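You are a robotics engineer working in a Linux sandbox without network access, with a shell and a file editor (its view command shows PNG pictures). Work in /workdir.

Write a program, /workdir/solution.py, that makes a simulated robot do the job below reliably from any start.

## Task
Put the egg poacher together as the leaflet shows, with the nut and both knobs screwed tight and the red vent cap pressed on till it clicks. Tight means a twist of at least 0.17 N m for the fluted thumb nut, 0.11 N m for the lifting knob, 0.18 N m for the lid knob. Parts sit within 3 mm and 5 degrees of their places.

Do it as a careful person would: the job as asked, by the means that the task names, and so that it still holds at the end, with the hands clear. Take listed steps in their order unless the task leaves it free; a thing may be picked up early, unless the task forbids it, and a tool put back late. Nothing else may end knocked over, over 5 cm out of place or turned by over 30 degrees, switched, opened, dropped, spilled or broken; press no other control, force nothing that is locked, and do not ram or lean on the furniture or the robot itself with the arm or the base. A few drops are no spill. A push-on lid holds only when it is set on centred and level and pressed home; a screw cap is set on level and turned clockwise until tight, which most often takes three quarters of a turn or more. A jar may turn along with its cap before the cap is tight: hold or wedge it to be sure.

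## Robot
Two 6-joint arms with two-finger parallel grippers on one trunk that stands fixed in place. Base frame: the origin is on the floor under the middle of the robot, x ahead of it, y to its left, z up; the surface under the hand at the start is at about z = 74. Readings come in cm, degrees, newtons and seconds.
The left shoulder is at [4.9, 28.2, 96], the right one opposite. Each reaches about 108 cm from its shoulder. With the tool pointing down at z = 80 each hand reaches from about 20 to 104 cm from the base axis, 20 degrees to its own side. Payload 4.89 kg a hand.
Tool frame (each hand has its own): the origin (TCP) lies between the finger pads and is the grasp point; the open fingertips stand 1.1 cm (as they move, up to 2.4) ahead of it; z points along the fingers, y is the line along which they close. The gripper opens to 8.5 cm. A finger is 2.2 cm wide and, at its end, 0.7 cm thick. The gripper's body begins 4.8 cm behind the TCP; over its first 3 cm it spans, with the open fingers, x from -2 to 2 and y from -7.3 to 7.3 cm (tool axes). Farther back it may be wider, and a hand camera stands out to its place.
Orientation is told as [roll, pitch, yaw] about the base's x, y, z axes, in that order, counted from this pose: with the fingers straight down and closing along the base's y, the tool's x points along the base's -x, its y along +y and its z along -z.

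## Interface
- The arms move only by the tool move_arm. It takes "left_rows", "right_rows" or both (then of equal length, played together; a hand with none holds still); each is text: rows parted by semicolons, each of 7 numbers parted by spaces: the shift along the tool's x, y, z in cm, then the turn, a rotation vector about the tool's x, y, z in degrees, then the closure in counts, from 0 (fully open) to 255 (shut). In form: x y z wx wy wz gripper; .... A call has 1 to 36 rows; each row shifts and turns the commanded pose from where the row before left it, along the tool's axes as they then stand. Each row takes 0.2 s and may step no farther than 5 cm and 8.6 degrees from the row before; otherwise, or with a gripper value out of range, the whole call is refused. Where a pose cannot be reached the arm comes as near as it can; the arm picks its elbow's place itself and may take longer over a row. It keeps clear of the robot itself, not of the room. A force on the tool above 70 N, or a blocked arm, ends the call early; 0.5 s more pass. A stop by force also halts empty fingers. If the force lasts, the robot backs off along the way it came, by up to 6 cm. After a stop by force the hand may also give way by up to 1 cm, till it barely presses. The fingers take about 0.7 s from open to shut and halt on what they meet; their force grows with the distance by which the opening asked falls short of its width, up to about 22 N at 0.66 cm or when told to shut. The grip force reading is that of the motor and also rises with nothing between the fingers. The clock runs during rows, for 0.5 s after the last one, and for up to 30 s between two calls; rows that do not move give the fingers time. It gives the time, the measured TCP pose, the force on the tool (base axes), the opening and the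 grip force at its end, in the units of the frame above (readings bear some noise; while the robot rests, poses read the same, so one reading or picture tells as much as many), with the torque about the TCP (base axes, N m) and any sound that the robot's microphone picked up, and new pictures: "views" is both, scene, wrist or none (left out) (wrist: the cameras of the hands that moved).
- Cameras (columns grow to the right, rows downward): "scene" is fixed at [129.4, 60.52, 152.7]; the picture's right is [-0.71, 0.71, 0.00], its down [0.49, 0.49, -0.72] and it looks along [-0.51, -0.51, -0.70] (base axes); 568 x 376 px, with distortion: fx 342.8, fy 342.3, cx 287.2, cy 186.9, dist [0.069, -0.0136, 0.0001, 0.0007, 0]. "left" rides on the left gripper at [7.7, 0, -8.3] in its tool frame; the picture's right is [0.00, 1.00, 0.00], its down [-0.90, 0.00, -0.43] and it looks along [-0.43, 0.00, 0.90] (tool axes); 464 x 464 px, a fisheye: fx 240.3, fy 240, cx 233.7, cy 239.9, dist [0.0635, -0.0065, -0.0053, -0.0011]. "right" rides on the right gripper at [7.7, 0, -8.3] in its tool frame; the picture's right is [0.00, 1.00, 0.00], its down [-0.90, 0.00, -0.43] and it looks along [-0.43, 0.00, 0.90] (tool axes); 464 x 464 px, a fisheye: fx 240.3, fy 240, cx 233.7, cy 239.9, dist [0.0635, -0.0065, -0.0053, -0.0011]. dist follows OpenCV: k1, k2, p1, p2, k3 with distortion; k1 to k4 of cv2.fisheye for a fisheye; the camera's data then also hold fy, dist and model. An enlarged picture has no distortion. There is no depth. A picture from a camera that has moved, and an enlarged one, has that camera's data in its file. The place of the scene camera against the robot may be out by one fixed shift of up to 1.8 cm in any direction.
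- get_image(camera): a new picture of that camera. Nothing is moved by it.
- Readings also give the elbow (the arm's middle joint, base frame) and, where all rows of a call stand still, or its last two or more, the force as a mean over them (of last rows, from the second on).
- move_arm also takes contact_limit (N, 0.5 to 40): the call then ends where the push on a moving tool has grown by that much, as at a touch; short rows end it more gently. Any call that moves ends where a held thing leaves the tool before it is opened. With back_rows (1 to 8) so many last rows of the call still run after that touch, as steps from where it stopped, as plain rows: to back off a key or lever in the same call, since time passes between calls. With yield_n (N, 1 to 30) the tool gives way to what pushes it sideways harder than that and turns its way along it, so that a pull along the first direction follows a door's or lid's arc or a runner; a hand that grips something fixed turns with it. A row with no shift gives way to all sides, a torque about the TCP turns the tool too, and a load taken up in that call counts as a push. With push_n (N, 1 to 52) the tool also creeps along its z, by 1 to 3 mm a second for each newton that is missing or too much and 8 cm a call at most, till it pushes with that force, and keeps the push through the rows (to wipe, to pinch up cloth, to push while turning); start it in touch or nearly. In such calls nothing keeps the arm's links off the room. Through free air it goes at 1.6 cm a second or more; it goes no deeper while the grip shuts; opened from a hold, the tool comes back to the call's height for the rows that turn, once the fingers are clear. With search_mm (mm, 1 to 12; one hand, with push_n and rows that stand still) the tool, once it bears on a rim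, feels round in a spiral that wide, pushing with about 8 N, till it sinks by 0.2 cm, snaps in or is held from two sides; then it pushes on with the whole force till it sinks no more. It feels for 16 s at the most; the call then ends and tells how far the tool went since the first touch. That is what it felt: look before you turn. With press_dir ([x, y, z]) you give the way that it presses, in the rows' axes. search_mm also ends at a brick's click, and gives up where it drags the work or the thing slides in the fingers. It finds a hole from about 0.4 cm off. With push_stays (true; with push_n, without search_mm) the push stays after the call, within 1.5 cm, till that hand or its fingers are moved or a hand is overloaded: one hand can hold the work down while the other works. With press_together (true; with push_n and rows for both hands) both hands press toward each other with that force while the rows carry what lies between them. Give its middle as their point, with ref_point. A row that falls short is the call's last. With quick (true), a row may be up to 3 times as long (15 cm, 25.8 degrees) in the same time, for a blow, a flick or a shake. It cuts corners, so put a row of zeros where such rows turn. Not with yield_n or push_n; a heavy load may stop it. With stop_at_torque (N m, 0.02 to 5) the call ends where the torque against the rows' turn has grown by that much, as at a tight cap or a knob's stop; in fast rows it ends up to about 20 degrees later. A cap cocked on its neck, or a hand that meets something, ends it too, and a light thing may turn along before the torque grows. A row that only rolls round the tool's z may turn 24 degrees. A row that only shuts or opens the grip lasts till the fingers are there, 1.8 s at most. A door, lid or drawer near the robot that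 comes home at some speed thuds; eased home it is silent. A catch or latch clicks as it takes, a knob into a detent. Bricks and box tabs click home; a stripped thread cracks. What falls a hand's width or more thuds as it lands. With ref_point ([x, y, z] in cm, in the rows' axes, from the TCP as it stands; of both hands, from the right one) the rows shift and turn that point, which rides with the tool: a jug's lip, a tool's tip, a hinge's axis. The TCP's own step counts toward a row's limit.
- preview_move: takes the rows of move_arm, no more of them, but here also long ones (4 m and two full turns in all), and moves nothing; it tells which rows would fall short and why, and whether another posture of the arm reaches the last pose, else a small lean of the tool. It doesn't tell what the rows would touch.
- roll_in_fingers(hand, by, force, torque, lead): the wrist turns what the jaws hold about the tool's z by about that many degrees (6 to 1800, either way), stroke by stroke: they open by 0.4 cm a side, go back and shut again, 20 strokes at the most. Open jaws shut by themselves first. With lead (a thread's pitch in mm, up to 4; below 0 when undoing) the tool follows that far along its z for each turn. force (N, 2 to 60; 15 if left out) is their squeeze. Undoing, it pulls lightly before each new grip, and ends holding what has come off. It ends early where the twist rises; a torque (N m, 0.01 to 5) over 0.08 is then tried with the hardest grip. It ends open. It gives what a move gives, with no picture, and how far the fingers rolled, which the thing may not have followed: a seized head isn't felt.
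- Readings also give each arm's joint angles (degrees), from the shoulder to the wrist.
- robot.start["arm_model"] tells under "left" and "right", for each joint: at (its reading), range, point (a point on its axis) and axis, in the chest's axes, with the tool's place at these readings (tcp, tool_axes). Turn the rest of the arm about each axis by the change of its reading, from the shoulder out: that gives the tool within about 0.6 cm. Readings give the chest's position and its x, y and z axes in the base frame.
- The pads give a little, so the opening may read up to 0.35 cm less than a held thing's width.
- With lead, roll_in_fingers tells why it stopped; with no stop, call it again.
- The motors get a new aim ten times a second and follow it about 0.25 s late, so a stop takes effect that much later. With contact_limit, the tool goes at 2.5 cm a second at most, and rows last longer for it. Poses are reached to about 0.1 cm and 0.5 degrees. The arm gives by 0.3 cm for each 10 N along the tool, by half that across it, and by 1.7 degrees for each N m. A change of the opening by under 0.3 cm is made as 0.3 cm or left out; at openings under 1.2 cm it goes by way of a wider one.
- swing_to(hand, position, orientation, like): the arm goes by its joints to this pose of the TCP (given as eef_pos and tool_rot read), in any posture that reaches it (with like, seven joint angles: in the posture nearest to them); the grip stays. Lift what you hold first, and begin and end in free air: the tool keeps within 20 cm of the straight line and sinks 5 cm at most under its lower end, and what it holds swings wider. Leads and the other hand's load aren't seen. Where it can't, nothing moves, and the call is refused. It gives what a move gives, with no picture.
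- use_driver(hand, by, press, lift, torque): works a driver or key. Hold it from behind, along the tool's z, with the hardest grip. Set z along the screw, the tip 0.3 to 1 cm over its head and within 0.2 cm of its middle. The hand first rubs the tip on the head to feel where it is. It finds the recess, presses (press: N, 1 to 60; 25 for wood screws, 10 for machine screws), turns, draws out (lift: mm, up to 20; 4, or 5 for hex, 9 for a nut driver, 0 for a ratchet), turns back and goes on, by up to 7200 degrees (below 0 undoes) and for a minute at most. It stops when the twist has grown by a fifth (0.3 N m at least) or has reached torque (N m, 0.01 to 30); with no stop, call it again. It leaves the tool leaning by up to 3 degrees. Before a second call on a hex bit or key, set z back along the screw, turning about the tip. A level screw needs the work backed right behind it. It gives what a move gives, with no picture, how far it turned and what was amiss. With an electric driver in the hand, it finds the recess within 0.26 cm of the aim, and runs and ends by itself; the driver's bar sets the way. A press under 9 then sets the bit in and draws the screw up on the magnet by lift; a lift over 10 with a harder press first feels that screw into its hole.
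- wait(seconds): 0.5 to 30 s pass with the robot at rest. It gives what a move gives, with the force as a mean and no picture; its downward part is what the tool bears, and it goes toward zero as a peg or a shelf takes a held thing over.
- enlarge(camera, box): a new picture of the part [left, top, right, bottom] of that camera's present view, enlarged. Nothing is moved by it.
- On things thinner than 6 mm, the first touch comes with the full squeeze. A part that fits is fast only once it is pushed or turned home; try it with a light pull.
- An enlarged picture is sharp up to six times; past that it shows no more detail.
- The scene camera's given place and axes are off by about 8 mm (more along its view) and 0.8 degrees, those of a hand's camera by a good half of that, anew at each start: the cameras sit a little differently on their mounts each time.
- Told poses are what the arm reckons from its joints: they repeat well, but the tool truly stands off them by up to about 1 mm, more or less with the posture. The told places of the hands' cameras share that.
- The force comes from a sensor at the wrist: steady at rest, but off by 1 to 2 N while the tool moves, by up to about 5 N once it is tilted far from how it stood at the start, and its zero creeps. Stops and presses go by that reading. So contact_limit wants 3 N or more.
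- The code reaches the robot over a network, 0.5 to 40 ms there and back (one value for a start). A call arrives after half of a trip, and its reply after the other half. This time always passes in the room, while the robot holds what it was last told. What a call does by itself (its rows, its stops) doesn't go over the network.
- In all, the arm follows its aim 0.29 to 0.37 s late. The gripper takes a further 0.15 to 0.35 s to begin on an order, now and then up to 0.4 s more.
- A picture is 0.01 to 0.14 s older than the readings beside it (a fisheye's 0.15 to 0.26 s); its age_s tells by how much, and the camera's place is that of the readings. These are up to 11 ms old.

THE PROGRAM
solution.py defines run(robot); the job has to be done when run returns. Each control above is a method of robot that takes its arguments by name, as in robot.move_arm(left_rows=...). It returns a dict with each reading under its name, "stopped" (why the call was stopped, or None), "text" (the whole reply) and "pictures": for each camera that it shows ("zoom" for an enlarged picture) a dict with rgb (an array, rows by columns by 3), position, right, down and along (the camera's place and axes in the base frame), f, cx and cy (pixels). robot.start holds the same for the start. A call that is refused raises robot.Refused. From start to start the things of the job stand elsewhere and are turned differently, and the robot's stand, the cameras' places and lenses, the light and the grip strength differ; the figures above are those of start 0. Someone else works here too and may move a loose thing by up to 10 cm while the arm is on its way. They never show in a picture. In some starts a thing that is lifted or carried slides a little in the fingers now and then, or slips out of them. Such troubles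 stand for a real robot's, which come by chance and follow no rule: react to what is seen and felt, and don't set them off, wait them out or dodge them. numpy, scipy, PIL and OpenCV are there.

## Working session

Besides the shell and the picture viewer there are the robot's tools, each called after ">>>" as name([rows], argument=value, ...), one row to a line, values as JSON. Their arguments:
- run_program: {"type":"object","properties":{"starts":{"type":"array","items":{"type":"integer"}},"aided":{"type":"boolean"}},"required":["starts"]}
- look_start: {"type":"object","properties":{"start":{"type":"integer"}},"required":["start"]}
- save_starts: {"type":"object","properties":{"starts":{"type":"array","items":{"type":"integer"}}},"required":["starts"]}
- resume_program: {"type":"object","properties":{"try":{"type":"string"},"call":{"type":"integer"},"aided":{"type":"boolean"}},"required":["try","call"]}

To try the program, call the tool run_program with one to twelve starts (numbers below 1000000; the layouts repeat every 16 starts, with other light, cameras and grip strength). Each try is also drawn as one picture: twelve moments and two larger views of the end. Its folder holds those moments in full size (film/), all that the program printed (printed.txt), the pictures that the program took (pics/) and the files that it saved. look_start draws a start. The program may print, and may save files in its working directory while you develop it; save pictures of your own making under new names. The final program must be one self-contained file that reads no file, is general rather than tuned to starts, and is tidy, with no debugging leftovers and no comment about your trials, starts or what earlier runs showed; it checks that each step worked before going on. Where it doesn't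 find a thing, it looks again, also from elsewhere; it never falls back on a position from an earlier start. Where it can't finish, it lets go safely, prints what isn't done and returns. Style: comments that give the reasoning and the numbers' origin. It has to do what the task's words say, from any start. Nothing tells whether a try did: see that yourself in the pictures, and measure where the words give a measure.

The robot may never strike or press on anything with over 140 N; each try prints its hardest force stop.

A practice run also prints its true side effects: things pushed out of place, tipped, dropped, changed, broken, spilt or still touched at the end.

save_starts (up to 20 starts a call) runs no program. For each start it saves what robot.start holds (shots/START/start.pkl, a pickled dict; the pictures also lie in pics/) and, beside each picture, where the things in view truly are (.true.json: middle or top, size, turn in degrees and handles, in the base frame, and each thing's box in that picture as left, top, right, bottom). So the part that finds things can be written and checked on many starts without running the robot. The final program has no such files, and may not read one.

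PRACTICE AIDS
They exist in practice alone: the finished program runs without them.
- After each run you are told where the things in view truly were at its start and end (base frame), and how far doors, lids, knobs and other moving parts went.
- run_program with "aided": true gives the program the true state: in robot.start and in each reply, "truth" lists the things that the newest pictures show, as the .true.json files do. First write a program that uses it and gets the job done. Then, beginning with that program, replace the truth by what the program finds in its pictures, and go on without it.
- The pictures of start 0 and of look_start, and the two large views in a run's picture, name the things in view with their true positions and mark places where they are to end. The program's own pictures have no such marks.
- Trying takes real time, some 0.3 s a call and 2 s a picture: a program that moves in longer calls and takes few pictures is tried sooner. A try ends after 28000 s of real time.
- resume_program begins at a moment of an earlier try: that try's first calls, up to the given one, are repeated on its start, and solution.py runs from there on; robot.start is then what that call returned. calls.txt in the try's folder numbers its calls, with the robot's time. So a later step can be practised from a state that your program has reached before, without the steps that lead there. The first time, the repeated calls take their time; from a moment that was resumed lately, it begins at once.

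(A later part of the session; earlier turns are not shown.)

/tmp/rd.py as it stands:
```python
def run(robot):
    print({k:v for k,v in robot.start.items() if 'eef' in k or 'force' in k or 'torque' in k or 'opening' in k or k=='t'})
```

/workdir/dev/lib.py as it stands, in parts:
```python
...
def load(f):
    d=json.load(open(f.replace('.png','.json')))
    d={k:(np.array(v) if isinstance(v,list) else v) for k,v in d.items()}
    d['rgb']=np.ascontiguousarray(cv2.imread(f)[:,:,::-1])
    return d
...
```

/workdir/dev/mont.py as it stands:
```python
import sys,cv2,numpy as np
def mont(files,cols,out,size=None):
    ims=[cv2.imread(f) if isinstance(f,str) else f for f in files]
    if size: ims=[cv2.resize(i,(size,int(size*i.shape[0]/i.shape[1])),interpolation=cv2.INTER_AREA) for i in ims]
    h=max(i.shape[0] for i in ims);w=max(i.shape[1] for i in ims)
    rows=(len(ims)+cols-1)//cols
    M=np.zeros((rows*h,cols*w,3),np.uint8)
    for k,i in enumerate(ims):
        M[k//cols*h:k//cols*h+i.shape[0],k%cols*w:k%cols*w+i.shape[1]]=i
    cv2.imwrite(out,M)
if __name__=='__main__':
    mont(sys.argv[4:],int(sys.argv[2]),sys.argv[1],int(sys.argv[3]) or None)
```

```bash
cd /workdir; cat src/60*
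```

```text
# ----------------------------------------------------------------------------
# Moving about, and finding out where things are
# ----------------------------------------------------------------------------

# TCP places (x, y to the hand's own side, height over the table) that together
# show all that the arms reach; the later ones are for a second look.
LOOKOUTS = [(60, 12, 36), (84, 12, 32), (84, 42, 32), (58, 45, 34)]
MORE_LOOKOUTS = [(45, 30, 38), (72, 28, 33), (72, 0, 34), (72, 58, 33), (90, 28, 31), (42, 55, 36)]
LEAST_SCORE = 0.55       # a part in plain view scores over 0.7 by its colours
LEAST_SHARE = 0.42       # and shows edges along over half its outline; a wrong one seldom 0.4
FAINT = 0.2              # the score of the faintest patch that is worth a look, and of a mere guess

Finding = namedtuple("Finding", "merit part hand view")
Clue = namedtuple("Clue", "score middle span")
Hint = namedtuple("Hint", "merit pose view floor")


def shows(part, views, pose):
    """Whether the pictures show the part at this pose. More is asked of a coloured one that stands free,
    which has edges all round, and of the loose handle, half of whose outline fits any straight edge."""
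    plain = part.kind in HUE_OF and not part.fallen or part.kind is HANDLE and part.loose
    return evidence(part.look.shape, views, pose)[1] > (0.58 if plain else LEAST_SHARE)


def all_round(kind, pose):
    """The corners of a pan whose bracket may lie anywhere around it."""
    return np.vstack([apply(pose @ turn(z=a), kind.shape.corners) for a in range(0, 360, 45)])


def alike(kind, other):
    """Whether two different kinds are so near in size that one may be taken for the other."""
    return kind is not other and 2 / 3 < kind.shape.radius / other.shape.radius < 3 / 2


def best_choice(findings):
    """The findings that best fill the leaflet's list without standing on one another. A lid
    may pass for a better pan than the pan itself, so each is also tried as the first choice."""
    clashes = {(a.part, b.part) for a in findings for b in findings if a is b or a.part.covers(b.part.middle)}

    def taking(order):
        chosen = []
        for finding in order:
            part, others = finding.part, [other.part for other in chosen]
            if (sum(other.kind is part.kind for other in others) < COUNTS[part.kind]
                    and not any((part, other) in clashes or (other, part) in clashes for other in others)):
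                chosen.append(finding)
        return chosen

    order, best = sorted(findings, key=lambda finding: -finding.merit), []
    for first in order:
        best = max(best, taking([first] + best + order), key=lambda chosen: sum(f.merit for f in chosen))
    return best


class Surveyor(Planner):
    def rest_pose(self, hand):
        """Out to its own side and high, where it hides nothing and leaves the other hand the table."""
        return tool_pose((48, math.copysign(58, hand.arm.shoulder[1]), self.table + 38), 0)

    def load_of(self, hand):
        if not hand.part:
            return None
        balls = hand.part.kind.balls.copy()
        balls[:, :3] = apply(inv(hand.hold), balls[:, :3])
        return balls

    def check_hold(self, hand):
        """The fingers shut further if the part has left them."""
        part = hand.part
        if part and hand.opening < 0.6 * hand.grip.width:
            if part.base:
                part.part_from_base()
            part.pose = hand.held_pose
            part.pose = shift(*part.middle[:2], self.table) @ shift(*-part.kind.shape.middle[:2])
            part.lost, hand.part, hand.tare = True, None, None
            if flat_gap(part.pose, self.the(PAN).pose) < 20 and self.the(LID).loose:      # it may have struck the cups
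                for other in self.parts:
                    other.checked &= other.kind is not CUP
            raise Trouble(f"the {part.kind.name} has slipped out of the fingers")

    def rest(self, hand):
        if gap(hand.pose, self.rest_pose(hand))[0] > 3:
            self.drive(hand, self.rest_pose(hand), hand.opening)

    def travel(self, hand, goal, opening=None):
        """Brings a hand to goal by a free way; the other one makes room first."""
        for other in self.hands:
            if other is not hand:
                self.rest(other)
        self.drive(hand, goal, hand.opening if opening is None else opening)

    def drive(self, hand, goal, opening):
        way = self.way(hand, hand.pose, goal, max(opening, hand.opening), [hand.part], self.load_of(hand))
        if way is None:
            raise Trouble("there is no free way")
        if not hand.part:
            hand.set_closure(opening)
        hand.tare = None
        reply = hand.play(paced(way, 3.0 if hand.part else 4.0), still=2)
        self.check_hold(hand)
        if reply["stopped"]:
            raise Trouble(f"the {hand.name} arm was stopped: {reply['stopped']}")

    def viewpoint(self, hand, point, yaw, lean, distance):
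        """The tool's pose that has point in the middle of the picture."""
        pose = tool_pose((0, 0, 0), yaw, lean)
        camera = pose @ hand.camera
        return shift(*(point - distance * camera[:3, 2] - camera[:3, 3])) @ pose

    def heading_to(self, hand, point):
        return math.degrees(math.atan2(*(point - hand.arm.shoulder)[1::-1]))

    def go_to_see(self, point, distance, heading=None, lean=0, part=None):
        """Brings a camera about that far from point, as nearly as it can with this heading
        (else its arm's) and lean, and so that nothing hides the part. Gives its hand."""
        options = []
        for hand in self.hands:
            first = self.heading_to(hand, point) if heading is None else heading
            angles = list(itertools.product(range(-150, 181, 30), (0, -12, 12, 24)))
            poses = np.array([self.viewpoint(hand, point, first + a, b, distance) for a, b in angles])
            costs = self.pose_costs(hand, poses, FULL_OPENING, [part])
            costs += [abs(a) / 150 + abs(b - lean) / 30 for a, b in angles]
            if part:
                sights = point + np.linspace(0.1, 0.7, 30)[:, None] * ((poses @ hand.camera)[:, None, :3, 3] - point)
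                costs += np.maximum(1 - self.room(sights, 0, [part]), 0)
            options += [(cost + flat_gap(hand.pose, pose) / 100, hand, pose)
                        for cost, pose in zip(costs, poses) if np.isfinite(cost)]
        if not options:
            raise Trouble("no camera can be brought there")
        _, hand, pose = min(options, key=lambda option: option[0])
        self.travel(hand, pose, FULL_OPENING)
        return hand

    def lookouts(self, places):
        """Visits these lookouts with each hand, as far as it can."""
        for hand in self.hands:
            for x, y, height in places:
                pose = tool_pose((x, math.copysign(y, hand.arm.shoulder[1]), self.table + height), 0)
                if np.isfinite(self.pose_costs(hand, pose[None], FULL_OPENING)[0]):
                    self.travel(hand, pose, FULL_OPENING)
                    yield hand

    def on_table(self, view, pose):
        """The pose moved along the line of sight till it stands on the table."""
        way = pose[:3, 3] - view.pose[:3, 3]
        return level(*(pose[:3, 3] + way * (self.table - pose[2, 3]) / way[2]), yaw_of(pose))

    def scan(self, hand, view, kinds, known):
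        """Takes a close look at whatever resembles one of kinds and is not a known part."""
        hues, findings = HueMap(view, self.table), []
        for kind in kinds:
            for score, _, pose in hues.sightings(kind, COUNTS[kind] + 1):
                part = Part(kind, pose)
                sure = known + [finding.part for finding in findings if finding.merit > 0.6]
                if score < LEAST_SCORE or any(o.covers(part.middle) and not alike(o.kind, kind) for o in sure):
                    continue
                close = hand.close_up(all_round(kind, pose) if kind is PAN else apply(pose, kind.shape.corners), 1.5)
                pose, share = identify(kind, close, pose)
                if share > LEAST_SHARE:
                    findings.append(Finding(score * share, Part(kind, self.on_table(close, pose)), hand, close))
        return findings

    def survey(self):
        """Finds every part and the leaflet, and calibrates both hand cameras."""
        self.parts = [Part(UNSEEN, shift(z=self.table))]
        views, findings, chosen = [], [], []
        for places in (LOOKOUTS, MORE_LOOKOUTS):
            for hand in self.lookouts(places):
                views.append(hand.picture())
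                findings += self.scan(hand, views[-1], COUNTS, [f.part for f in findings if f.merit > 0.6])
            chosen = best_choice(findings)
            missing = [kind.name for kind, count in COUNTS.items() if sum(c.part.kind is kind for c in chosen) < count]
            if not missing:
                break
        else:
            raise Trouble(f"the {' and the '.join(missing)} could not be found")
        self.parts = [Part(LEAFLET, find_leaflet(views, self.table))] + [finding.part for finding in chosen]

        self.table = float(np.mean([self.calibrate(hand) for hand in self.hands[::-1]]))
        for view in views:
            hand = min(self.hands, key=lambda h: np.linalg.norm(view.told[:3, 3] - h.arm.shoulder))
            view.pose = view.told @ hand.mount
        self.the(LEAFLET).pose = find_leaflet(views, self.table)
        for _, part, hand, view in chosen:
            seen = inv(view.pose) @ part.pose
            view.pose = view.told @ hand.mount
            part.pose = self.on_table(view, view.pose @ seen)
        corners = np.vstack([apply(part.pose, part.kind.shape.corners)[:, :2]
                             for part in self.parts if part.kind is not LEAFLET])
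        self.bare = corners[ConvexHull(corners).vertices]
        self.look_at_each()

    def look_at_each(self):
        """From a lookout a small part may be placed 2 cm wrongly, which is too much to tell
        whether it is within reach or in the way. So each one is measured from near by."""
        self.find_pan()
        for part in sorted(self.parts, key=lambda part: part.middle[1]):
            if part.loose:
                with suppress(Trouble):      # it is then looked for
                    self.measure(self.go_to_see(part.middle, 20 + part.kind.shape.radius, part=part), part, 2.0, 180)

    def calibrate(self, hand):
        """Measures how the camera sits on its mount, by looking at one part
        from five sides. Gives the height of the part's foot: the table's."""
        orbit = [(-110, 0, 1.15), (-55, 20, 0.9), (0, -20, 1.1), (55, 15, 0.9), (110, 0, 1.15)]
        tours = []
        for part in self.parts:
            if part.kind in (PLATE, CUP, LID):
                heading, distance = self.heading_to(hand, part.middle), 20 + part.kind.shape.radius
                poses = np.array([self.viewpoint(hand, part.middle, heading + a, lean, distance * k)
                                  for a, lean, k in orbit])
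                costs = self.pose_costs(hand, poses, FULL_OPENING)
                tours.append((np.minimum(costs, 3).sum() + 2 * (part.kind is LID), part, poses[np.isfinite(costs)]))
        for _, part, poses in sorted(tours, key=lambda tour: tour[0]):
            views = []
            for pose in poses:
                self.travel(hand, pose, FULL_OPENING)
                views.append(hand.close_up(apply(part.pose, part.kind.shape.corners), 2.0))
            if len(views) >= 3:
                mount, pose, share = fit_mount(part.kind.shape, views, part.pose)
                if share > 0.7:
                    hand.mount = mount
                    return pose[2, 3]
        raise Trouble(f"the {hand.name} camera could not be calibrated")

    def screens(self, part, eye):
        """The solids of other parts that stand in front of this one, and the share of it that they leave in sight."""
        corners = apply(part.pose, part.look.shape.corners)
        probes, found = corners[::len(corners) // 150 + 1], []
        seen = np.ones(len(probes), bool)
        for other in self.parts:
            if other is not part and not other.astray and other.kind is not part.look.includes:
                back = inv(other.pose)
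                for solid in other.kind.shape.solids:
                    hidden = solid.hides(apply(back, probes), apply(back, eye), 0.3)
                    found += [(solid, other.pose)] * bool(hidden.any())
                    seen &= ~hidden
        return found, seen.mean()

    def views_of(self, hand, part, margin, focus=None):
        """Close-ups of a part and of a spot on it; the parts in front of it become blinds."""
        if hand.part:
            hand.part.pose = hand.held_pose
        views = [hand.close_up(apply(part.pose, patch), margin) for patch in part.look.patches]
        views += [] if focus is None else [hand.close_up(focus[None])]
        screens, _ = self.screens(part, views[0].pose[:3, 3])
        for view in views:
            view.blinds += screens
        return views

    def measure(self, hand, part, span=1.2, sweep=0.0, focus=None):
        """Corrects the pose of a part that stands where it was, or near by."""
        views = self.views_of(hand, part, span, focus)
        pose, _ = locate(part.look, views, part.pose, span, 0 if part.fallen else sweep, on_the_level(part.pose))
        if not shows(part, views, pose):
            part.lost = True
            raise Trouble(f"the {part.kind.name} is not where it was")
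        part.move(pose)

    def searching(self, point):
        """Brings a camera over point from several sides, then over the whole table."""
        for distance, heading in ((32, None), (38, 80), (38, -80)):
            with suppress(Trouble):
                yield self.go_to_see(point, distance, heading)
        yield from self.lookouts(LOOKOUTS + MORE_LOOKOUTS)

    def room_for(self, part, poses):
        """How far a lost part would be from the known ones; below 0 it would sink into them."""
        known = self.supposing([other for other in self.parts if not other.astray])
        return known.room(place_balls(poses, part.kind.balls), part.kind.balls[:, 3])

    def could_rest(self, part, pose):
        """Whether it would neither float nor sink. Bodies are told as solid, so a
        part in a hollow seems to sink by up to half its radius."""
        room, height = self.room_for(part, pose[None])[0], part.kind.shape.lowest(pose) - self.table
        stands = height < 0.8 and (part.kind.girth or abs(wrap(tilt_of(pose), 90)) < 8)      # else it must lean
        return height > -0.5 and room > -0.5 * (1 + part.kind.shape.radius) and bool(stands or room < 0.8)

    def clues(self, view, part, last):
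        """Where a lost part may lie: at patches of its hue that no other part explains, on the table or
        on what stands in front of it. A grey part makes no patch on others, so there it is guessed."""
        kind, pan, clues = part.kind, self.the(PAN), []
        known = [other for other in self.parts if not other.astray
                 and (kind not in HUE_OF or other.kind in (kind, LEAFLET))]
        for score, _, pose in HueMap(view, self.table, known).sightings(kind, 4, True):
            way = view.pose[:3, 3] - pose[:3, 3]
            poses = np.array([shift(*(way * height / way[2])) @ pose for height in np.arange(0, 15, 0.25)])
            free = self.room_for(part, poses) > -0.4
            landings = [poses[0], *poses[1:][free[1:] & ~free[:-1]]]
            clues += [Clue(min(score, 0.6), apply(landing, kind.shape.middle), 2.5)
                      for landing in landings if score > FAINT]
        if kind not in HUE_OF and flat_gap(last, pan.pose) < 30:
            heights = (0.45, 4.0, 7.0) if self.the(LID).loose else (8.5,)       # its floor, the plate, its rim; the lid
            clues += [Clue(FAINT, pan.pose[:3, 3] + (z + kind.shape.middle[2]) * UP, 9.0) for z in heights]
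        return clues + [Clue(FAINT, apply(last, kind.shape.middle), 8.0)] * (not kind.girth)

    def hint(self, hand, part, clue):
        """The pose near a clue that best matches one close-up."""
        kind = part.kind
        part.pose = shift(*clue.middle - kind.shape.middle)
        views = self.views_of(hand, part, clue.span + 2.5)
        floor = part.pose[2, 3] if part.pose[2, 3] < self.table + 1 else None
        starts = guesses(kind, views, clue.middle, clue.span, floor)
        fits = [climb(kind, views, starts[0], 2.0 * (floor is None))] + settled(kind, views, starts, floor)
        # One picture tells little of the distance, so a pose that would float or sink only counts for less.
        if floor is not None and not kind.girth:
            fits = [(pose, share - 0.2 * (not self.could_rest(part, pose))) for pose, share in fits]
        pose, share = max(fits, key=lambda result: result[1])
        # A few edges fit anywhere, so a pose that is mostly hidden counts for less.
        in_view = views[0].unhidden(apply(pose, kind.shape.corners)).mean()
        return Hint(clue.score + share * min(1, 1.5 * in_view), pose, views[0], floor)

    def examine(self, part, hint):
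        """Looks from three sides, slanting enough to show a bore, to tell how a
        part lies. Gives whether it is there."""
        kind, views, part.pose = part.kind, [hint.view], hint.pose
        first = math.degrees(math.atan2(*(part.middle - hint.view.pose[:3, 3])[1::-1]))
        for heading in (first, first + 120, first - 120):
            hand = self.go_to_see(part.middle, 20 + kind.shape.radius, heading, 24 if kind.girth else 0, part)
            views += self.views_of(hand, part, 3.5)
        pose, _ = climb(kind, views, hint.pose, 3.0 * (hint.floor is None))
        views, middle = views[1:], apply(pose, kind.shape.middle)
        starts = guesses(kind, views, middle, 2, hint.floor)
        fits = [climb(kind, views, start) for start in starts]
        fits += settled(kind, views, [hint.pose] + starts, hint.floor)
        pose = max([pose] + [found for found, _ in fits],
                   key=lambda pose: (self.could_rest(part, pose), evidence(kind.whole, views, pose)))
        part.fallen = tilt_of(pose) > 5 or pose[2, 3] > self.table + 0.4 or flat_gap(pose, self.the(PAN).pose) < 9
        if part.fallen:
            part.pose, _ = locate(kind, views, pose, 0.3, 180, ANY_POSE)
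        else:
            part.pose, _ = locate(kind, views, level(*pose[:2, 3], self.table, yaw_of(pose)), 0.3, 180)
        return self.could_rest(part, part.pose) and shows(part, views, part.pose)

    def find_again(self, part):
        """Looks for a loose part that was moved or has fallen, first at the likeliest
        and nearest spots. No spot is tried more than twice."""
        last, tried = part.pose, []
        for hand in self.searching(part.middle):
            view = hand.picture()
            clues = [clue for clue in self.clues(view, part, last) if view.inside(view.pixels(clue.middle), 40)
                     and sum(math.dist(clue.middle, other) < 2 for other in tried) < 2]
            tried += [clue.middle for clue in clues]
            hints = [self.hint(hand, part, clue) for clue in clues]
            for hint in sorted(hints, key=lambda hint: flat_gap(hint.pose, last) / 100 - hint.merit)[:3]:
                with suppress(Trouble):      # a false hint may lie out of reach
                    if hint.merit > FAINT + LEAST_SHARE - 0.05 and self.examine(part, hint):
                        part.lost = False
                        return
            part.pose = last
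        raise Trouble(f"the {part.kind.name} was not found again")

    def find_pan(self):
        """Looks for the pan by its edges, since what is in it changes its colours."""
        pan = self.the(PAN)
        last = pan.pose
        for hand in self.searching(pan.middle):
            pose = search(pan.look.shape, [hand.picture()], [last @ turn(z=a) for a in range(-90, 91, 4)], 12, 0.5, 80)
            pan.move(locate(pan.look, [hand.close_up(all_round(pan.look, pose), 1.5)], pose, 1.5, 180)[0])
            pose, share = locate(pan.look, self.views_of(hand, pan, 1.0), pan.pose, 1.0, 10)
            if share > LEAST_SHARE + 0.1:
                pan.move(pose)
                for part in self.parts:
                    part.lost &= part.loose
                return
            pan.move(last)
        raise Trouble("the pan was not found")

    def look_around(self, point):
        """Makes sure of the parts that may have been moved, by up to 10 cm, into the way of a hand at point."""
        for part in self.parts:
            if (part.loose or part.kind is PAN) and not part.lost and part.distance(point[None])[0] < 16:
                with suppress(Trouble):
                    self.measure(self.go_to_see(part.middle, 20 + part.kind.shape.radius, part=part), part, sweep=10)
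```

View /workdir/runs/046_start113/film.png

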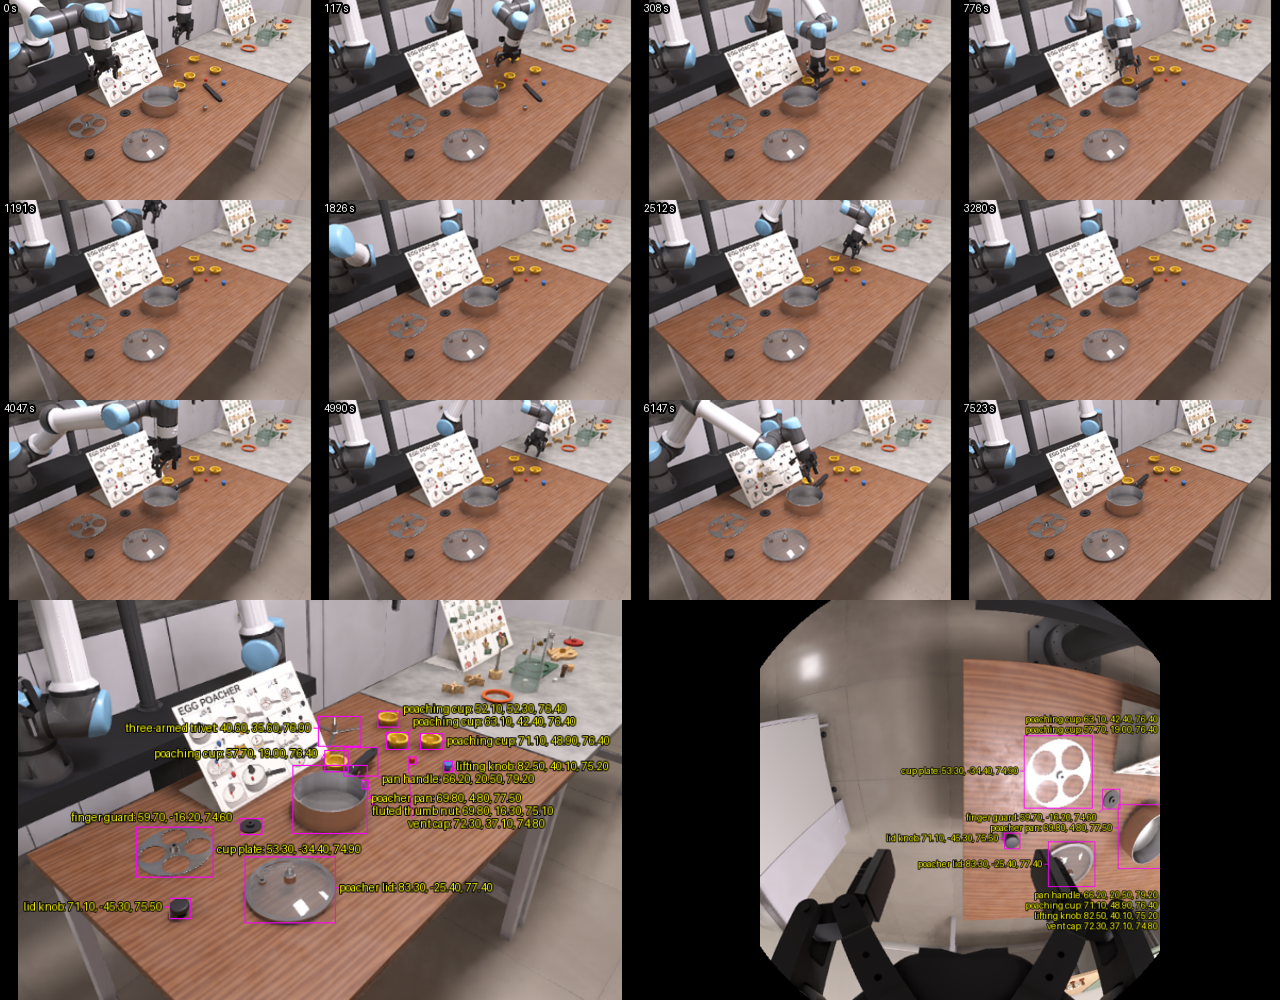

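```bash
cd /workdir/runs/046_start113; ls; cat printed.txt; sed -n 160,215p calls.txt | cut -c1-260; ls pics | head -200 | tr '\n' ' '
```

```text
calls.txt
film
film.png
pics
printed.txt
solution.py
Trying again, since the nut has slipped out of the fingers.
Trying again, since the nut is not where it was.
Trying again, since the nut was not found again.
Trying again, since the nut was not found again.
Trying again, since the nut was not found again.
Trying again, since no way was found to move the nut.
Trying again, since the nut was not gripped.
Trying again, since the nut does not go in.
Trying again, since the nut has slid in the fingers.
Trying again, since the nut does not go in.
Trying again, since the pan is not where it was.
Trying again, since the nut has slipped out of the fingers.
Trying again, since the nut has slipped out of the fingers.
Trying again, since the nut has slipped out of the fingers.
Stopped, since the nut could not be fitted. Not done: nut, trivet, plate, lifting knob, cup, cup, cup, cup, lid, finger guard, lid knob, vent cap
160 270.8 s enlarge
161 270.9 s enlarge
162 271.1 s enlarge
163 274.8 s move_arm
164 274.9 s enlarge
165 276.3 s move_arm
166 278.8 s move_arm
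167 281.2 s move_arm
168 281.2 s enlarge
169 283.4 s move_arm
170 286.7 s move_arm
171 286.7 s enlarge
172 286.8 s enlarge
173 286.8 s enlarge
174 287.0 s enlarge
175 288.8 s move_arm
176 289.9 s move_arm
177 292.3 s move_arm
178 297.4 s move_arm
179 298.3 s move_arm
180 300.4 s move_arm
181 304.6 s move_arm
182 306.1 s move_arm
183 308.4 s move_arm
184 314.8 s move_arm
185 314.8 s get_image
186 314.9 s enlarge
187 315.3 s enlarge
188 315.8 s enlarge
189 316.3 s enlarge
190 316.8 s enlarge
191 317.3 s enlarge
192 320.1 s enlarge
193 321.3 s enlarge
194 324.6 s move_arm
195 324.6 s enlarge
196 329.1 s move_arm
197 329.1 s enlarge
198 336.1 s move_arm
199 336.1 s enlarge
200 345.6 s move_arm
201 345.6 s enlarge
202 348.5 s move_arm
203 348.6 s enlarge
204 353.1 s move_arm
205 353.1 s enlarge
206 361.0 s move_arm
207 361.0 s enlarge
208 364.8 s move_arm
209 364.8 s enlarge
210 370.0 s move_arm
211 370.0 s enlarge
212 381.0 s move_arm
213 381.0 s get_image
214 381.1 s enlarge
215 381.7 s enlarge
000_left.json 000_left.png 000_right.json 000_right.png 000_scene.json 000_scene.png 004_left.json 004_left.png 005_zoom.json 005_zoom.png 006_zoom.json 006_zoom.png 007_zoom.json 007_zoom.png 008_zoom.json 008_zoom.png 009_zoom.json 009_zoom.png 010_zoom.json 010_zoom.png 011_zoom.json 011_zoom.png 012_zoom.json 012_zoom.png 013_zoom.json 013_zoom.png 014_zoom.json 014_zoom.png 015_zoom.json 015_zoom.png 017_zoom.json 017_zoom.png 018_zoom.json 018_zoom.png 019_zoom.json 019_zoom.png 020_zoom.json 020_zoom.png 021_zoom.json 021_zoom.png 022_zoom.json 022_zoom.png 023_zoom.json 023_zoom.png 025_left.json 025_left.png 026_zoom.json 026_zoom.png 027_zoom.json 027_zoom.png 029_zoom.json 029_zoom.png 030_zoom.json 030_zoom.png 031_zoom.json 031_zoom.png 032_zoom.json 032_zoom.png 035_left.json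 035_left.png 036_zoom.json 036_zoom.png 037_zoom.json 037_zoom.png 039_left.json 039_left.png 040_zoom.json 040_zoom.png 042_zoom.json 042_zoom.png 046_right.json 046_right.png 047_zoom.json 047_zoom.png 048_zoom.json 048_zoom.png 049_zoom.json 049_zoom.png 050_zoom.json 050_zoom.png 051_zoom.json 051_zoom.png 052_zoom.json 052_zoom.png 053_zoom.json 053_zoom.png 054_zoom.json 054_zoom.png 055_zoom.json 055_zoom.png 058_right.json 058_right.png 059_zoom.json 059_zoom.png 060_zoom.json 060_zoom.png 062_right.json 062_right.png 063_zoom.json 063_zoom.png 065_zoom.json 065_zoom.png 067_right.json 067_right.png 068_zoom.json 068_zoom.png 069_zoom.json 069_zoom.png 071_zoom.json 071_zoom.png 072_zoom.json 072_zoom.png 075_zoom.json 075_zoom.png 077_zoom.json 077_zoom.png 080_zoom.json 080_zoom.png 082_zoom.json 082_zoom.png 086_zoom.json 086_zoom.png 089_zoom.json 089_zoom.png 091_zoom.json 091_zoom.png 094_zoom.json 094_zoom.png 096_zoom.json 096_zoom.png 1000_zoom.json 1000_zoom.png 1002_zoom.json 1002_zoom.png 1004_zoom.json 1004_zoom.png 1006_left.json 1006_left.png 1007_zoom.json 1007_zoom.png 1008_zoom.json 1008_zoom.png 1009_zoom.json 1009_zoom.png 100_zoom.json 100_zoom.png 1011_zoom.json 1011_zoom.png 1013_zoom.json 1013_zoom.png 1015_zoom.json 1015_zoom.png 1017_zoom.json 1017_zoom.png 1019_zoom.json 1019_zoom.png 1021_zoom.json 1021_zoom.png 1024_left.json 1024_left.png 1025_zoom.json 1025_zoom.png 1026_zoom.json 1026_zoom.png 1027_zoom.json 1027_zoom.png 1028_zoom.json 1028_zoom.png 102_zoom.json 102_zoom.png 1030_zoom.json 1030_zoom.png 1032_zoom.json 1032_zoom.png 1034_zoom.json 1034_zoom.png 1036_zoom.json 1036_zoom.png 1038_zoom.json 1038_zoom.png 1040_zoom.json 1040_zoom.png 1042_zoom.json 1042_zoom.png 1044_zoom.json 1044_zoom.png 1047_zoom.json 1047_zoom.png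 1050_right.json 1050_right.png 1051_zoom.json 1051_zoom.png 1052_zoom.json 1052_zoom.png 1054_zoom.json 1054_zoom.png 1056_zoom.json 1056_zoom.png 1058_zoom.json 1058_zoom.png 
```

```bash
cd /workdir; P=runs/046_start113/pics; python3 dev/mont.py pics/m.png 4 400 $P/161_zoom.png $P/164_zoom.png $P/168_zoom.png $P/171_zoom.png $P/172_zoom.png $P/173_zoom.png $P/174_zoom.png $P/185_left.png $P/186_zoom.png $P/195_zoom.png $P/197_zoom.png $P/199_zoom.png; cp /tmp/rd.py solution.py
```

```text
[ WARN:0@0.013] global loadsave.cpp:275 findDecoder imread_('runs/046_start113/pics/164_zoom.png'): can't open/read file: check file path/integrity
[ WARN:0@0.018] global loadsave.cpp:275 findDecoder imread_('runs/046_start113/pics/171_zoom.png'): can't open/read file: check file path/integrity
[ WARN:0@0.018] global loadsave.cpp:275 findDecoder imread_('runs/046_start113/pics/172_zoom.png'): can't open/read file: check file path/integrity
[ WARN:0@0.018] global loadsave.cpp:275 findDecoder imread_('runs/046_start113/pics/173_zoom.png'): can't open/read file: check file path/integrity
[ WARN:0@0.024] global loadsave.cpp:275 findDecoder imread_('runs/046_start113/pics/185_left.png'): can't open/read file: check file path/integrity
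[ WARN:0@0.024] global loadsave.cpp:275 findDecoder imread_('runs/046_start113/pics/186_zoom.png'): can't open/read file: check file path/integrity
[ WARN:0@0.024] global loadsave.cpp:275 findDecoder imread_('runs/046_start113/pics/195_zoom.png'): can't open/read file: check file path/integrity
[ WARN:0@0.024] global loadsave.cpp:275 findDecoder imread_('runs/046_start113/pics/197_zoom.png'): can't open/read file: check file path/integrity
[ WARN:0@0.024] global loadsave.cpp:275 findDecoder imread_('runs/046_start113/pics/199_zoom.png'): can't open/read file: check file path/integrity
Traceback (most recent call last):
  File "/workdir/dev/mont.py", line 12, in <module>
    mont(sys.argv[4:],int(sys.argv[2]),sys.argv[1],int(sys.argv[3]) or None)
    ~~~~^^^^^^^^^^^^^^^^^^^^^^^^^^^^^^^^^^^^^^^^^^^^^^^^^^^^^^^^^^^^^^^^^^^^
  File "/workdir/dev/mont.py", line 4, in mont
    if size: ims=[cv2.resize(i,(size,int(size*i.shape[0]/i.shape[1])),interpolation=cv2.INTER_AREA) for i in ims]
                                              ^^^^^^^
AttributeError: 'NoneType' object has no attribute 'shape'
```

View /workdir/pics/m.png

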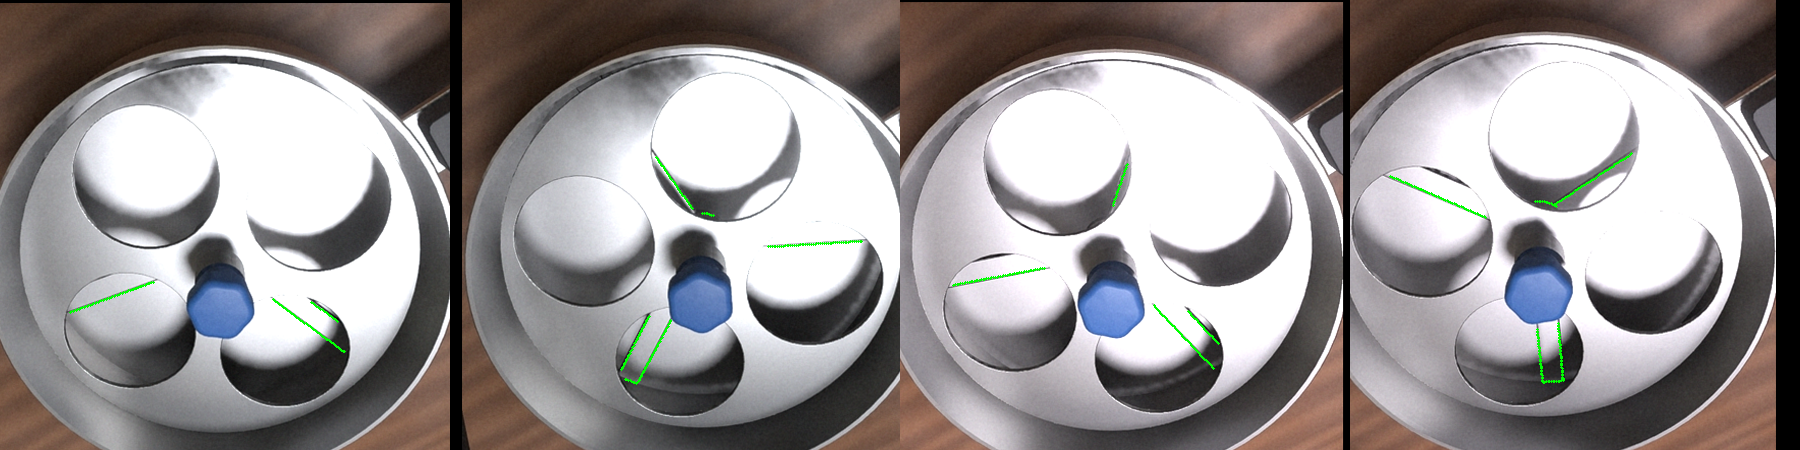

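>>> resume_program(try="046_start113", call=177)

```text
start 113: the program ran to its end; ended at 292 s after 0 calls; force stops 0; side effects: po nut is still touched; picture: runs/049_start113/film.png
truly, at the start (base frame, cm): poacher pan middle [69.0, 2.8, 77.5], turned 90.0 degrees; pan handle middle [82.5, 28.3, 74.8], turned -26.0 degrees; three-armed trivet middle [40.6, 35.6, 76.9], turned 91.0 degrees; cup plate middle [53.3, -34.4, 74.9], turned -77.0 degrees; poaching cup middle [66.1, 19.5, 76.4], turned -180.0 degrees; poaching cup middle [63.5, 32.4, 76.4], turned -81.0 degrees; poaching cup middle [71.1, 48.9, 76.4], turned -65.0 degrees; poaching cup middle [52.1, 52.3, 76.4], turned 41.0 degrees; poacher lid middle [83.3, -25.4, 77.4], turned -49.0 degrees; finger guard middle [59.7, -16.2, 74.6], turned 89.0 degrees; fluted thumb nut middle [88.3, 13.0, 75.2], turned 138.0 degrees; lifting knob middle [82.5, 40.1, 75.2], turned -172.0 degrees; lid knob middle [71.1, -45.3, 75.5], turned -76.0 degrees; vent cap middle [72.3, 37.1, 74.8], turned 174.0 degrees; leaflet middle [40.4, 2.5, 87.3], turned 92.0 degrees
truly, at the end (base frame, cm): poacher pan middle [69.0, 2.8, 77.5], turned 90.0 degrees; pan handle middle [69.0, 18.9, 79.2], turned 90.0 degrees; three-armed trivet middle [40.6, 35.6, 76.9], turned 91.0 degrees; cup plate middle [53.3, -34.4, 74.9], turned -77.0 degrees; poaching cup middle [57.7, 19.0, 76.4], turned -177.0 degrees; poaching cup middle [63.1, 42.4, 76.4], turned -80.0 degrees; poaching cup middle [71.1, 48.9, 76.4], turned -65.0 degrees; poaching cup middle [52.1, 52.3, 76.4], turned 41.0 degrees; poacher lid middle [83.3, -25.4, 77.4], turned -49.0 degrees; finger guard middle [59.7, -16.2, 74.6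], turned 89.0 degrees; fluted thumb nut middle [68.8, 13.6, 82.3], turned 150.0 degrees; lifting knob middle [82.5, 40.1, 75.2], turned -172.0 degrees; lid knob middle [71.1, -45.3, 75.5], turned -76.0 degrees; vent cap middle [72.3, 37.1, 74.8], turned 174.0 degrees; leaflet middle [40.4, 2.5, 87.3], turned 92.0 degrees
{'t': 292.3, 'left_eef_pos': [68.99, 13.57, 84.19], 'left_contact_force': [-0.3, 0.5, 1.0], 'left_wrist_torque': [-0.07, -0.06, 0.0], 'left_opening': 2.48, 'left_grip_force': 44.6, 'right_eef_pos': [48.02, -57.99, 112.0], 'right_contact_force': [0.5, 0.2, 0.2], 'right_wrist_torque': [-0.04, 0.09, -0.01], 'right_opening': 8.53, 'right_grip_force': 0.0}
```

```bash
cd /workdir; P=runs/046_start113/pics; ls $P | grep png | awk -F_ '$1>=150 && $1<=215' | sort -n | tr '\n' ' '; cat dev/mont.py; sed -n 140,162p runs/046_start113/calls.txt
```

```text
150_zoom.png 153_zoom.png 157_zoom.png 161_zoom.png 168_zoom.png 170_zoom.png 174_zoom.png 178_zoom.png 179_zoom.png 180_zoom.png 189_zoom.png 190_zoom.png 191_zoom.png 193_zoom.png 198_zoom.png 201_zoom.png 202_zoom.png 203_zoom.png 204_zoom.png import sys,cv2,numpy as np
def mont(files,cols,out,size=None):
    ims=[cv2.imread(f) if isinstance(f,str) else f for f in files]
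    if size: ims=[cv2.resize(i,(size,int(size*i.shape[0]/i.shape[1])),interpolation=cv2.INTER_AREA) for i in ims]
    h=max(i.shape[0] for i in ims);w=max(i.shape[1] for i in ims)
    rows=(len(ims)+cols-1)//cols
    M=np.zeros((rows*h,cols*w,3),np.uint8)
    for k,i in enumerate(ims):
        M[k//cols*h:k//cols*h+i.shape[0],k%cols*w:k%cols*w+i.shape[1]]=i
    cv2.imwrite(out,M)
if __name__=='__main__':
    mont(sys.argv[4:],int(sys.argv[2]),sys.argv[1],int(sys.argv[3]) or None)
140 229.6 s move_arm
141 229.7 s enlarge
142 234.5 s move_arm
143 234.6 s enlarge
144 236.0 s move_arm
145 238.5 s move_arm
146 240.8 s move_arm
147 240.8 s enlarge
148 243.1 s move_arm
149 249.6 s move_arm
150 249.6 s enlarge
151 249.7 s enlarge
152 249.7 s enlarge
153 252.0 s move_arm
154 253.5 s move_arm
155 254.7 s move_arm
156 261.4 s move_arm
157 263.5 s move_arm
158 265.9 s move_arm
159 270.8 s move_arm
160 270.8 s enlarge
161 270.9 s enlarge
162 271.1 s enlarge
```

>>> resume_program(try="046_start113", call=178)

```text
start 113: the program ran to its end; ended at 297 s after 0 calls; force stops 0; side effects: po nut is still touched; picture: runs/050_start113/film.png
truly, at the start (base frame, cm): poacher pan middle [69.0, 2.8, 77.5], turned 90.0 degrees; pan handle middle [82.5, 28.3, 74.8], turned -26.0 degrees; three-armed trivet middle [40.6, 35.6, 76.9], turned 91.0 degrees; cup plate middle [53.3, -34.4, 74.9], turned -77.0 degrees; poaching cup middle [66.1, 19.5, 76.4], turned -180.0 degrees; poaching cup middle [63.5, 32.4, 76.4], turned -81.0 degrees; poaching cup middle [71.1, 48.9, 76.4], turned -65.0 degrees; poaching cup middle [52.1, 52.3, 76.4], turned 41.0 degrees; poacher lid middle [83.3, -25.4, 77.4], turned -49.0 degrees; finger guard middle [59.7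, -16.2, 74.6], turned 89.0 degrees; fluted thumb nut middle [88.3, 13.0, 75.2], turned 138.0 degrees; lifting knob middle [82.5, 40.1, 75.2], turned -172.0 degrees; lid knob middle [71.1, -45.3, 75.5], turned -76.0 degrees; vent cap middle [72.3, 37.1, 74.8], turned 174.0 degrees; leaflet middle [40.4, 2.5, 87.3], turned 92.0 degrees
truly, at the end (base frame, cm): poacher pan middle [69.0, 2.8, 77.5], turned 90.0 degrees; pan handle middle [69.0, 18.9, 79.1], turned 90.0 degrees; three-armed trivet middle [40.6, 35.6, 76.9], turned 91.0 degrees; cup plate middle [53.3, -34.4, 74.9], turned -77.0 degrees; poaching cup middle [57.7, 19.0, 76.4], turned -177.0 degrees; poaching cup middle [63.1, 42.4, 76.4], turned -80.0 degrees; poaching cup middle [71.1, 48.9, 76.4], turned -65.0 degrees; poaching cup middle [52.1, 52.3, 76.4], turned 41.0 degrees; poacher lid middle [83.3, -25.4, 77.4], turned -49.0 degrees; finger guard middle [59.7, -16.2, 74.6], turned 89.0 degrees; fluted thumb nut middle [69.1, 13.7, 82.3], turned -18.0 degrees; lifting knob middle [82.5, 40.1, 75.2], turned -172.0 degrees; lid knob middle [71.1, -45.3, 75.5], turned -76.0 degrees; vent cap middle [72.3, 37.1, 74.8], turned 174.0 degrees; leaflet middle [40.4, 2.5, 87.3], turned 92.0 degrees
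{'t': 297.4, 'left_eef_pos': [68.97, 13.62, 84.19], 'left_contact_force': [0.7, 0.9, 0.0], 'left_wrist_torque': [-0.13, 0.09, -0.01], 'left_opening': 2.48, 'left_grip_force': 44.6, 'right_eef_pos': [48.02, -57.99, 112.0], 'right_contact_force': [0.8, 0.1, 0.1], 'right_wrist_torque': [-0.03, 0.12, 0.0], 'right_opening': 8.53, 'right_grip_force': 0.0}
```

>>> resume_program(try="046_start113", call=180)

```text
start 113: the program ran to its end; ended at 300 s after 0 calls; force stops 0; side effects: none; picture: runs/051_start113/film.png
truly, at the start (base frame, cm): poacher pan middle [69.0, 2.8, 77.5], turned 90.0 degrees; pan handle middle [82.5, 28.3, 74.8], turned -26.0 degrees; three-armed trivet middle [40.6, 35.6, 76.9], turned 91.0 degrees; cup plate middle [53.3, -34.4, 74.9], turned -77.0 degrees; poaching cup middle [66.1, 19.5, 76.4], turned -180.0 degrees; poaching cup middle [63.5, 32.4, 76.4], turned -81.0 degrees; poaching cup middle [71.1, 48.9, 76.4], turned -65.0 degrees; poaching cup middle [52.1, 52.3, 76.4], turned 41.0 degrees; poacher lid middle [83.3, -25.4, 77.4], turned -49.0 degrees; finger guard middle [59.7, -16.2, 74.6], turned 89.0 degrees; fluted thumb nut middle [88.3, 13.0, 75.2], turned 138.0 degrees; lifting knob middle [82.5, 40.1, 75.2], turned -172.0 degrees; lid knob middle [71.1, -45.3, 75.5], turned -76.0 degrees; vent cap middle [72.3, 37.1, 74.8], turned 174.0 degrees; leaflet middle [40.4, 2.5, 87.3], turned 92.0 degrees
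truly, at the end (base frame, cm): poacher pan middle [69.0, 2.8, 77.5], turned 90.0 degrees; pan handle middle [69.0, 18.9, 79.2], turned 90.0 degrees; three-armed trivet middle [40.6, 35.6, 76.9], turned 91.0 degrees; cup plate middle [53.3, -34.4, 74.9], turned -77.0 degrees; poaching cup middle [57.7, 19.0, 76.4], turned -177.0 degrees; poaching cup middle [63.1, 42.4, 76.4], turned -80.0 degrees; poaching cup middle [71.1, 48.9, 76.4], turned -65.0 degrees; poaching cup middle [52.1, 52.3, 76.4], turned 41.0 degrees; poacher lid middle [83.3, -25.4, 77.4], turned -49.0 degrees; finger guard middle [59.7, -16.2, 74.6], turned 89.0 degrees; fluted thumb nut middle [69.2, 14.0, 75.1], turned -43.0 degrees; lifting knob middle [82.5, 40.1, 75.2], turned -172.0 degrees; lid knob middle [71.1, -45.3, 75.5], turned -76.0 degrees; vent cap middle [72.3, 37.1, 74.8], turned 174.0 degrees; leaflet middle [40.4, 2.5, 87.3], turned 92.0 degrees
{'t': 300.4, 'left_eef_pos': [68.97, 13.63, 84.09], 'left_contact_force': [0.3, 0.3, -0.2], 'left_mean force': [0.41, 0.59, -0.08], 'left_wrist_torque': [-0.04, 0.04, 0.0], 'left_opening': 4.03, 'left_grip_force': 0.0, 'right_eef_pos': [48.02, -57.97, 112.01], 'right_contact_force': [0.8, 0.1, 0.2], 'right_mean force': [0.71, -0.04, 0.2], 'right_wrist_torque': [-0.02, 0.12, 0.0], 'right_opening': 8.53, 'right_grip_force': 0.0}
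```

```bash
cd /workdir; P=runs/046_start113/pics; for n in 150 153 157 161 168 170 174 178 179 180 189 190 191 193 198 201 202 203 204; do python3 -c "
import json;d=json.load(open('$P/${n}_zoom.json'));print($n,{k:d[k] for k in d if k in('position','t','f','age_s')})"; done; python3 dev/mont.py pics/m.png 5 360 $(for n in 168 170 174 178 179 180 189 190 191 193 198 201 202 203 204; do echo $P/${n}_zoom.png; done)
```

```text
150 {'position': [42.32, 50.03, 97.64], 'f': 940.5, 'age_s': 0.243}
153 {'position': [58.72, 21.43, 90.42], 'f': 717.2, 'age_s': 0.218}
157 {'position': [58.77, 21.51, 85.61], 'f': 463.5, 'age_s': 0.223}
161 {'position': [50.17, 20.57, 90.62], 'f': 464.9, 'age_s': 0.22}
168 {'position': [50.13, 20.6, 90.57], 'f': 729.4, 'age_s': 0.23}
170 {'position': [73.09, 33.03, 89.99], 'f': 405.8, 'age_s': 0.24}
174 {'position': [73.12, 32.97, 85.01], 'f': 323.5, 'age_s': 0.233}
178 {'position': [64.05, 8.34, 94.17], 'f': 302.4, 'age_s': 0.238}
179 {'position': [64.05, 8.34, 94.17], 'f': 160.3, 'age_s': 0.221}
180 {'position': [64.06, 8.34, 94.17], 'f': 744.5, 'age_s': 0.218}
189 {'position': [57.47, 23.21, 105.46], 'f': 581.4, 'age_s': 0.215}
190 {'position': [57.47, 23.2, 105.46], 'f': 1345.4, 'age_s': 0.221}
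191 {'position': [57.47, 23.2, 105.45], 'f': 645.2, 'age_s': 0.24}
193 {'position': [80.96, 15.6, 90.47], 'f': 918.5, 'age_s': 0.215}
198 {'position': [81.01, 15.52, 85.44], 'f': 630.3, 'age_s': 0.239}
201 {'position': [61.36, 14.84, 95.06], 'f': 625.5, 'age_s': 0.229}
202 {'position': [61.36, 14.84, 95.06], 'f': 313.7, 'age_s': 0.242}
203 {'position': [61.36, 14.84, 95.06], 'f': 910.1, 'age_s': 0.239}
204 {'position': [61.36, 14.84, 95.06], 'f': 910.1, 'age_s': 0.218}
```

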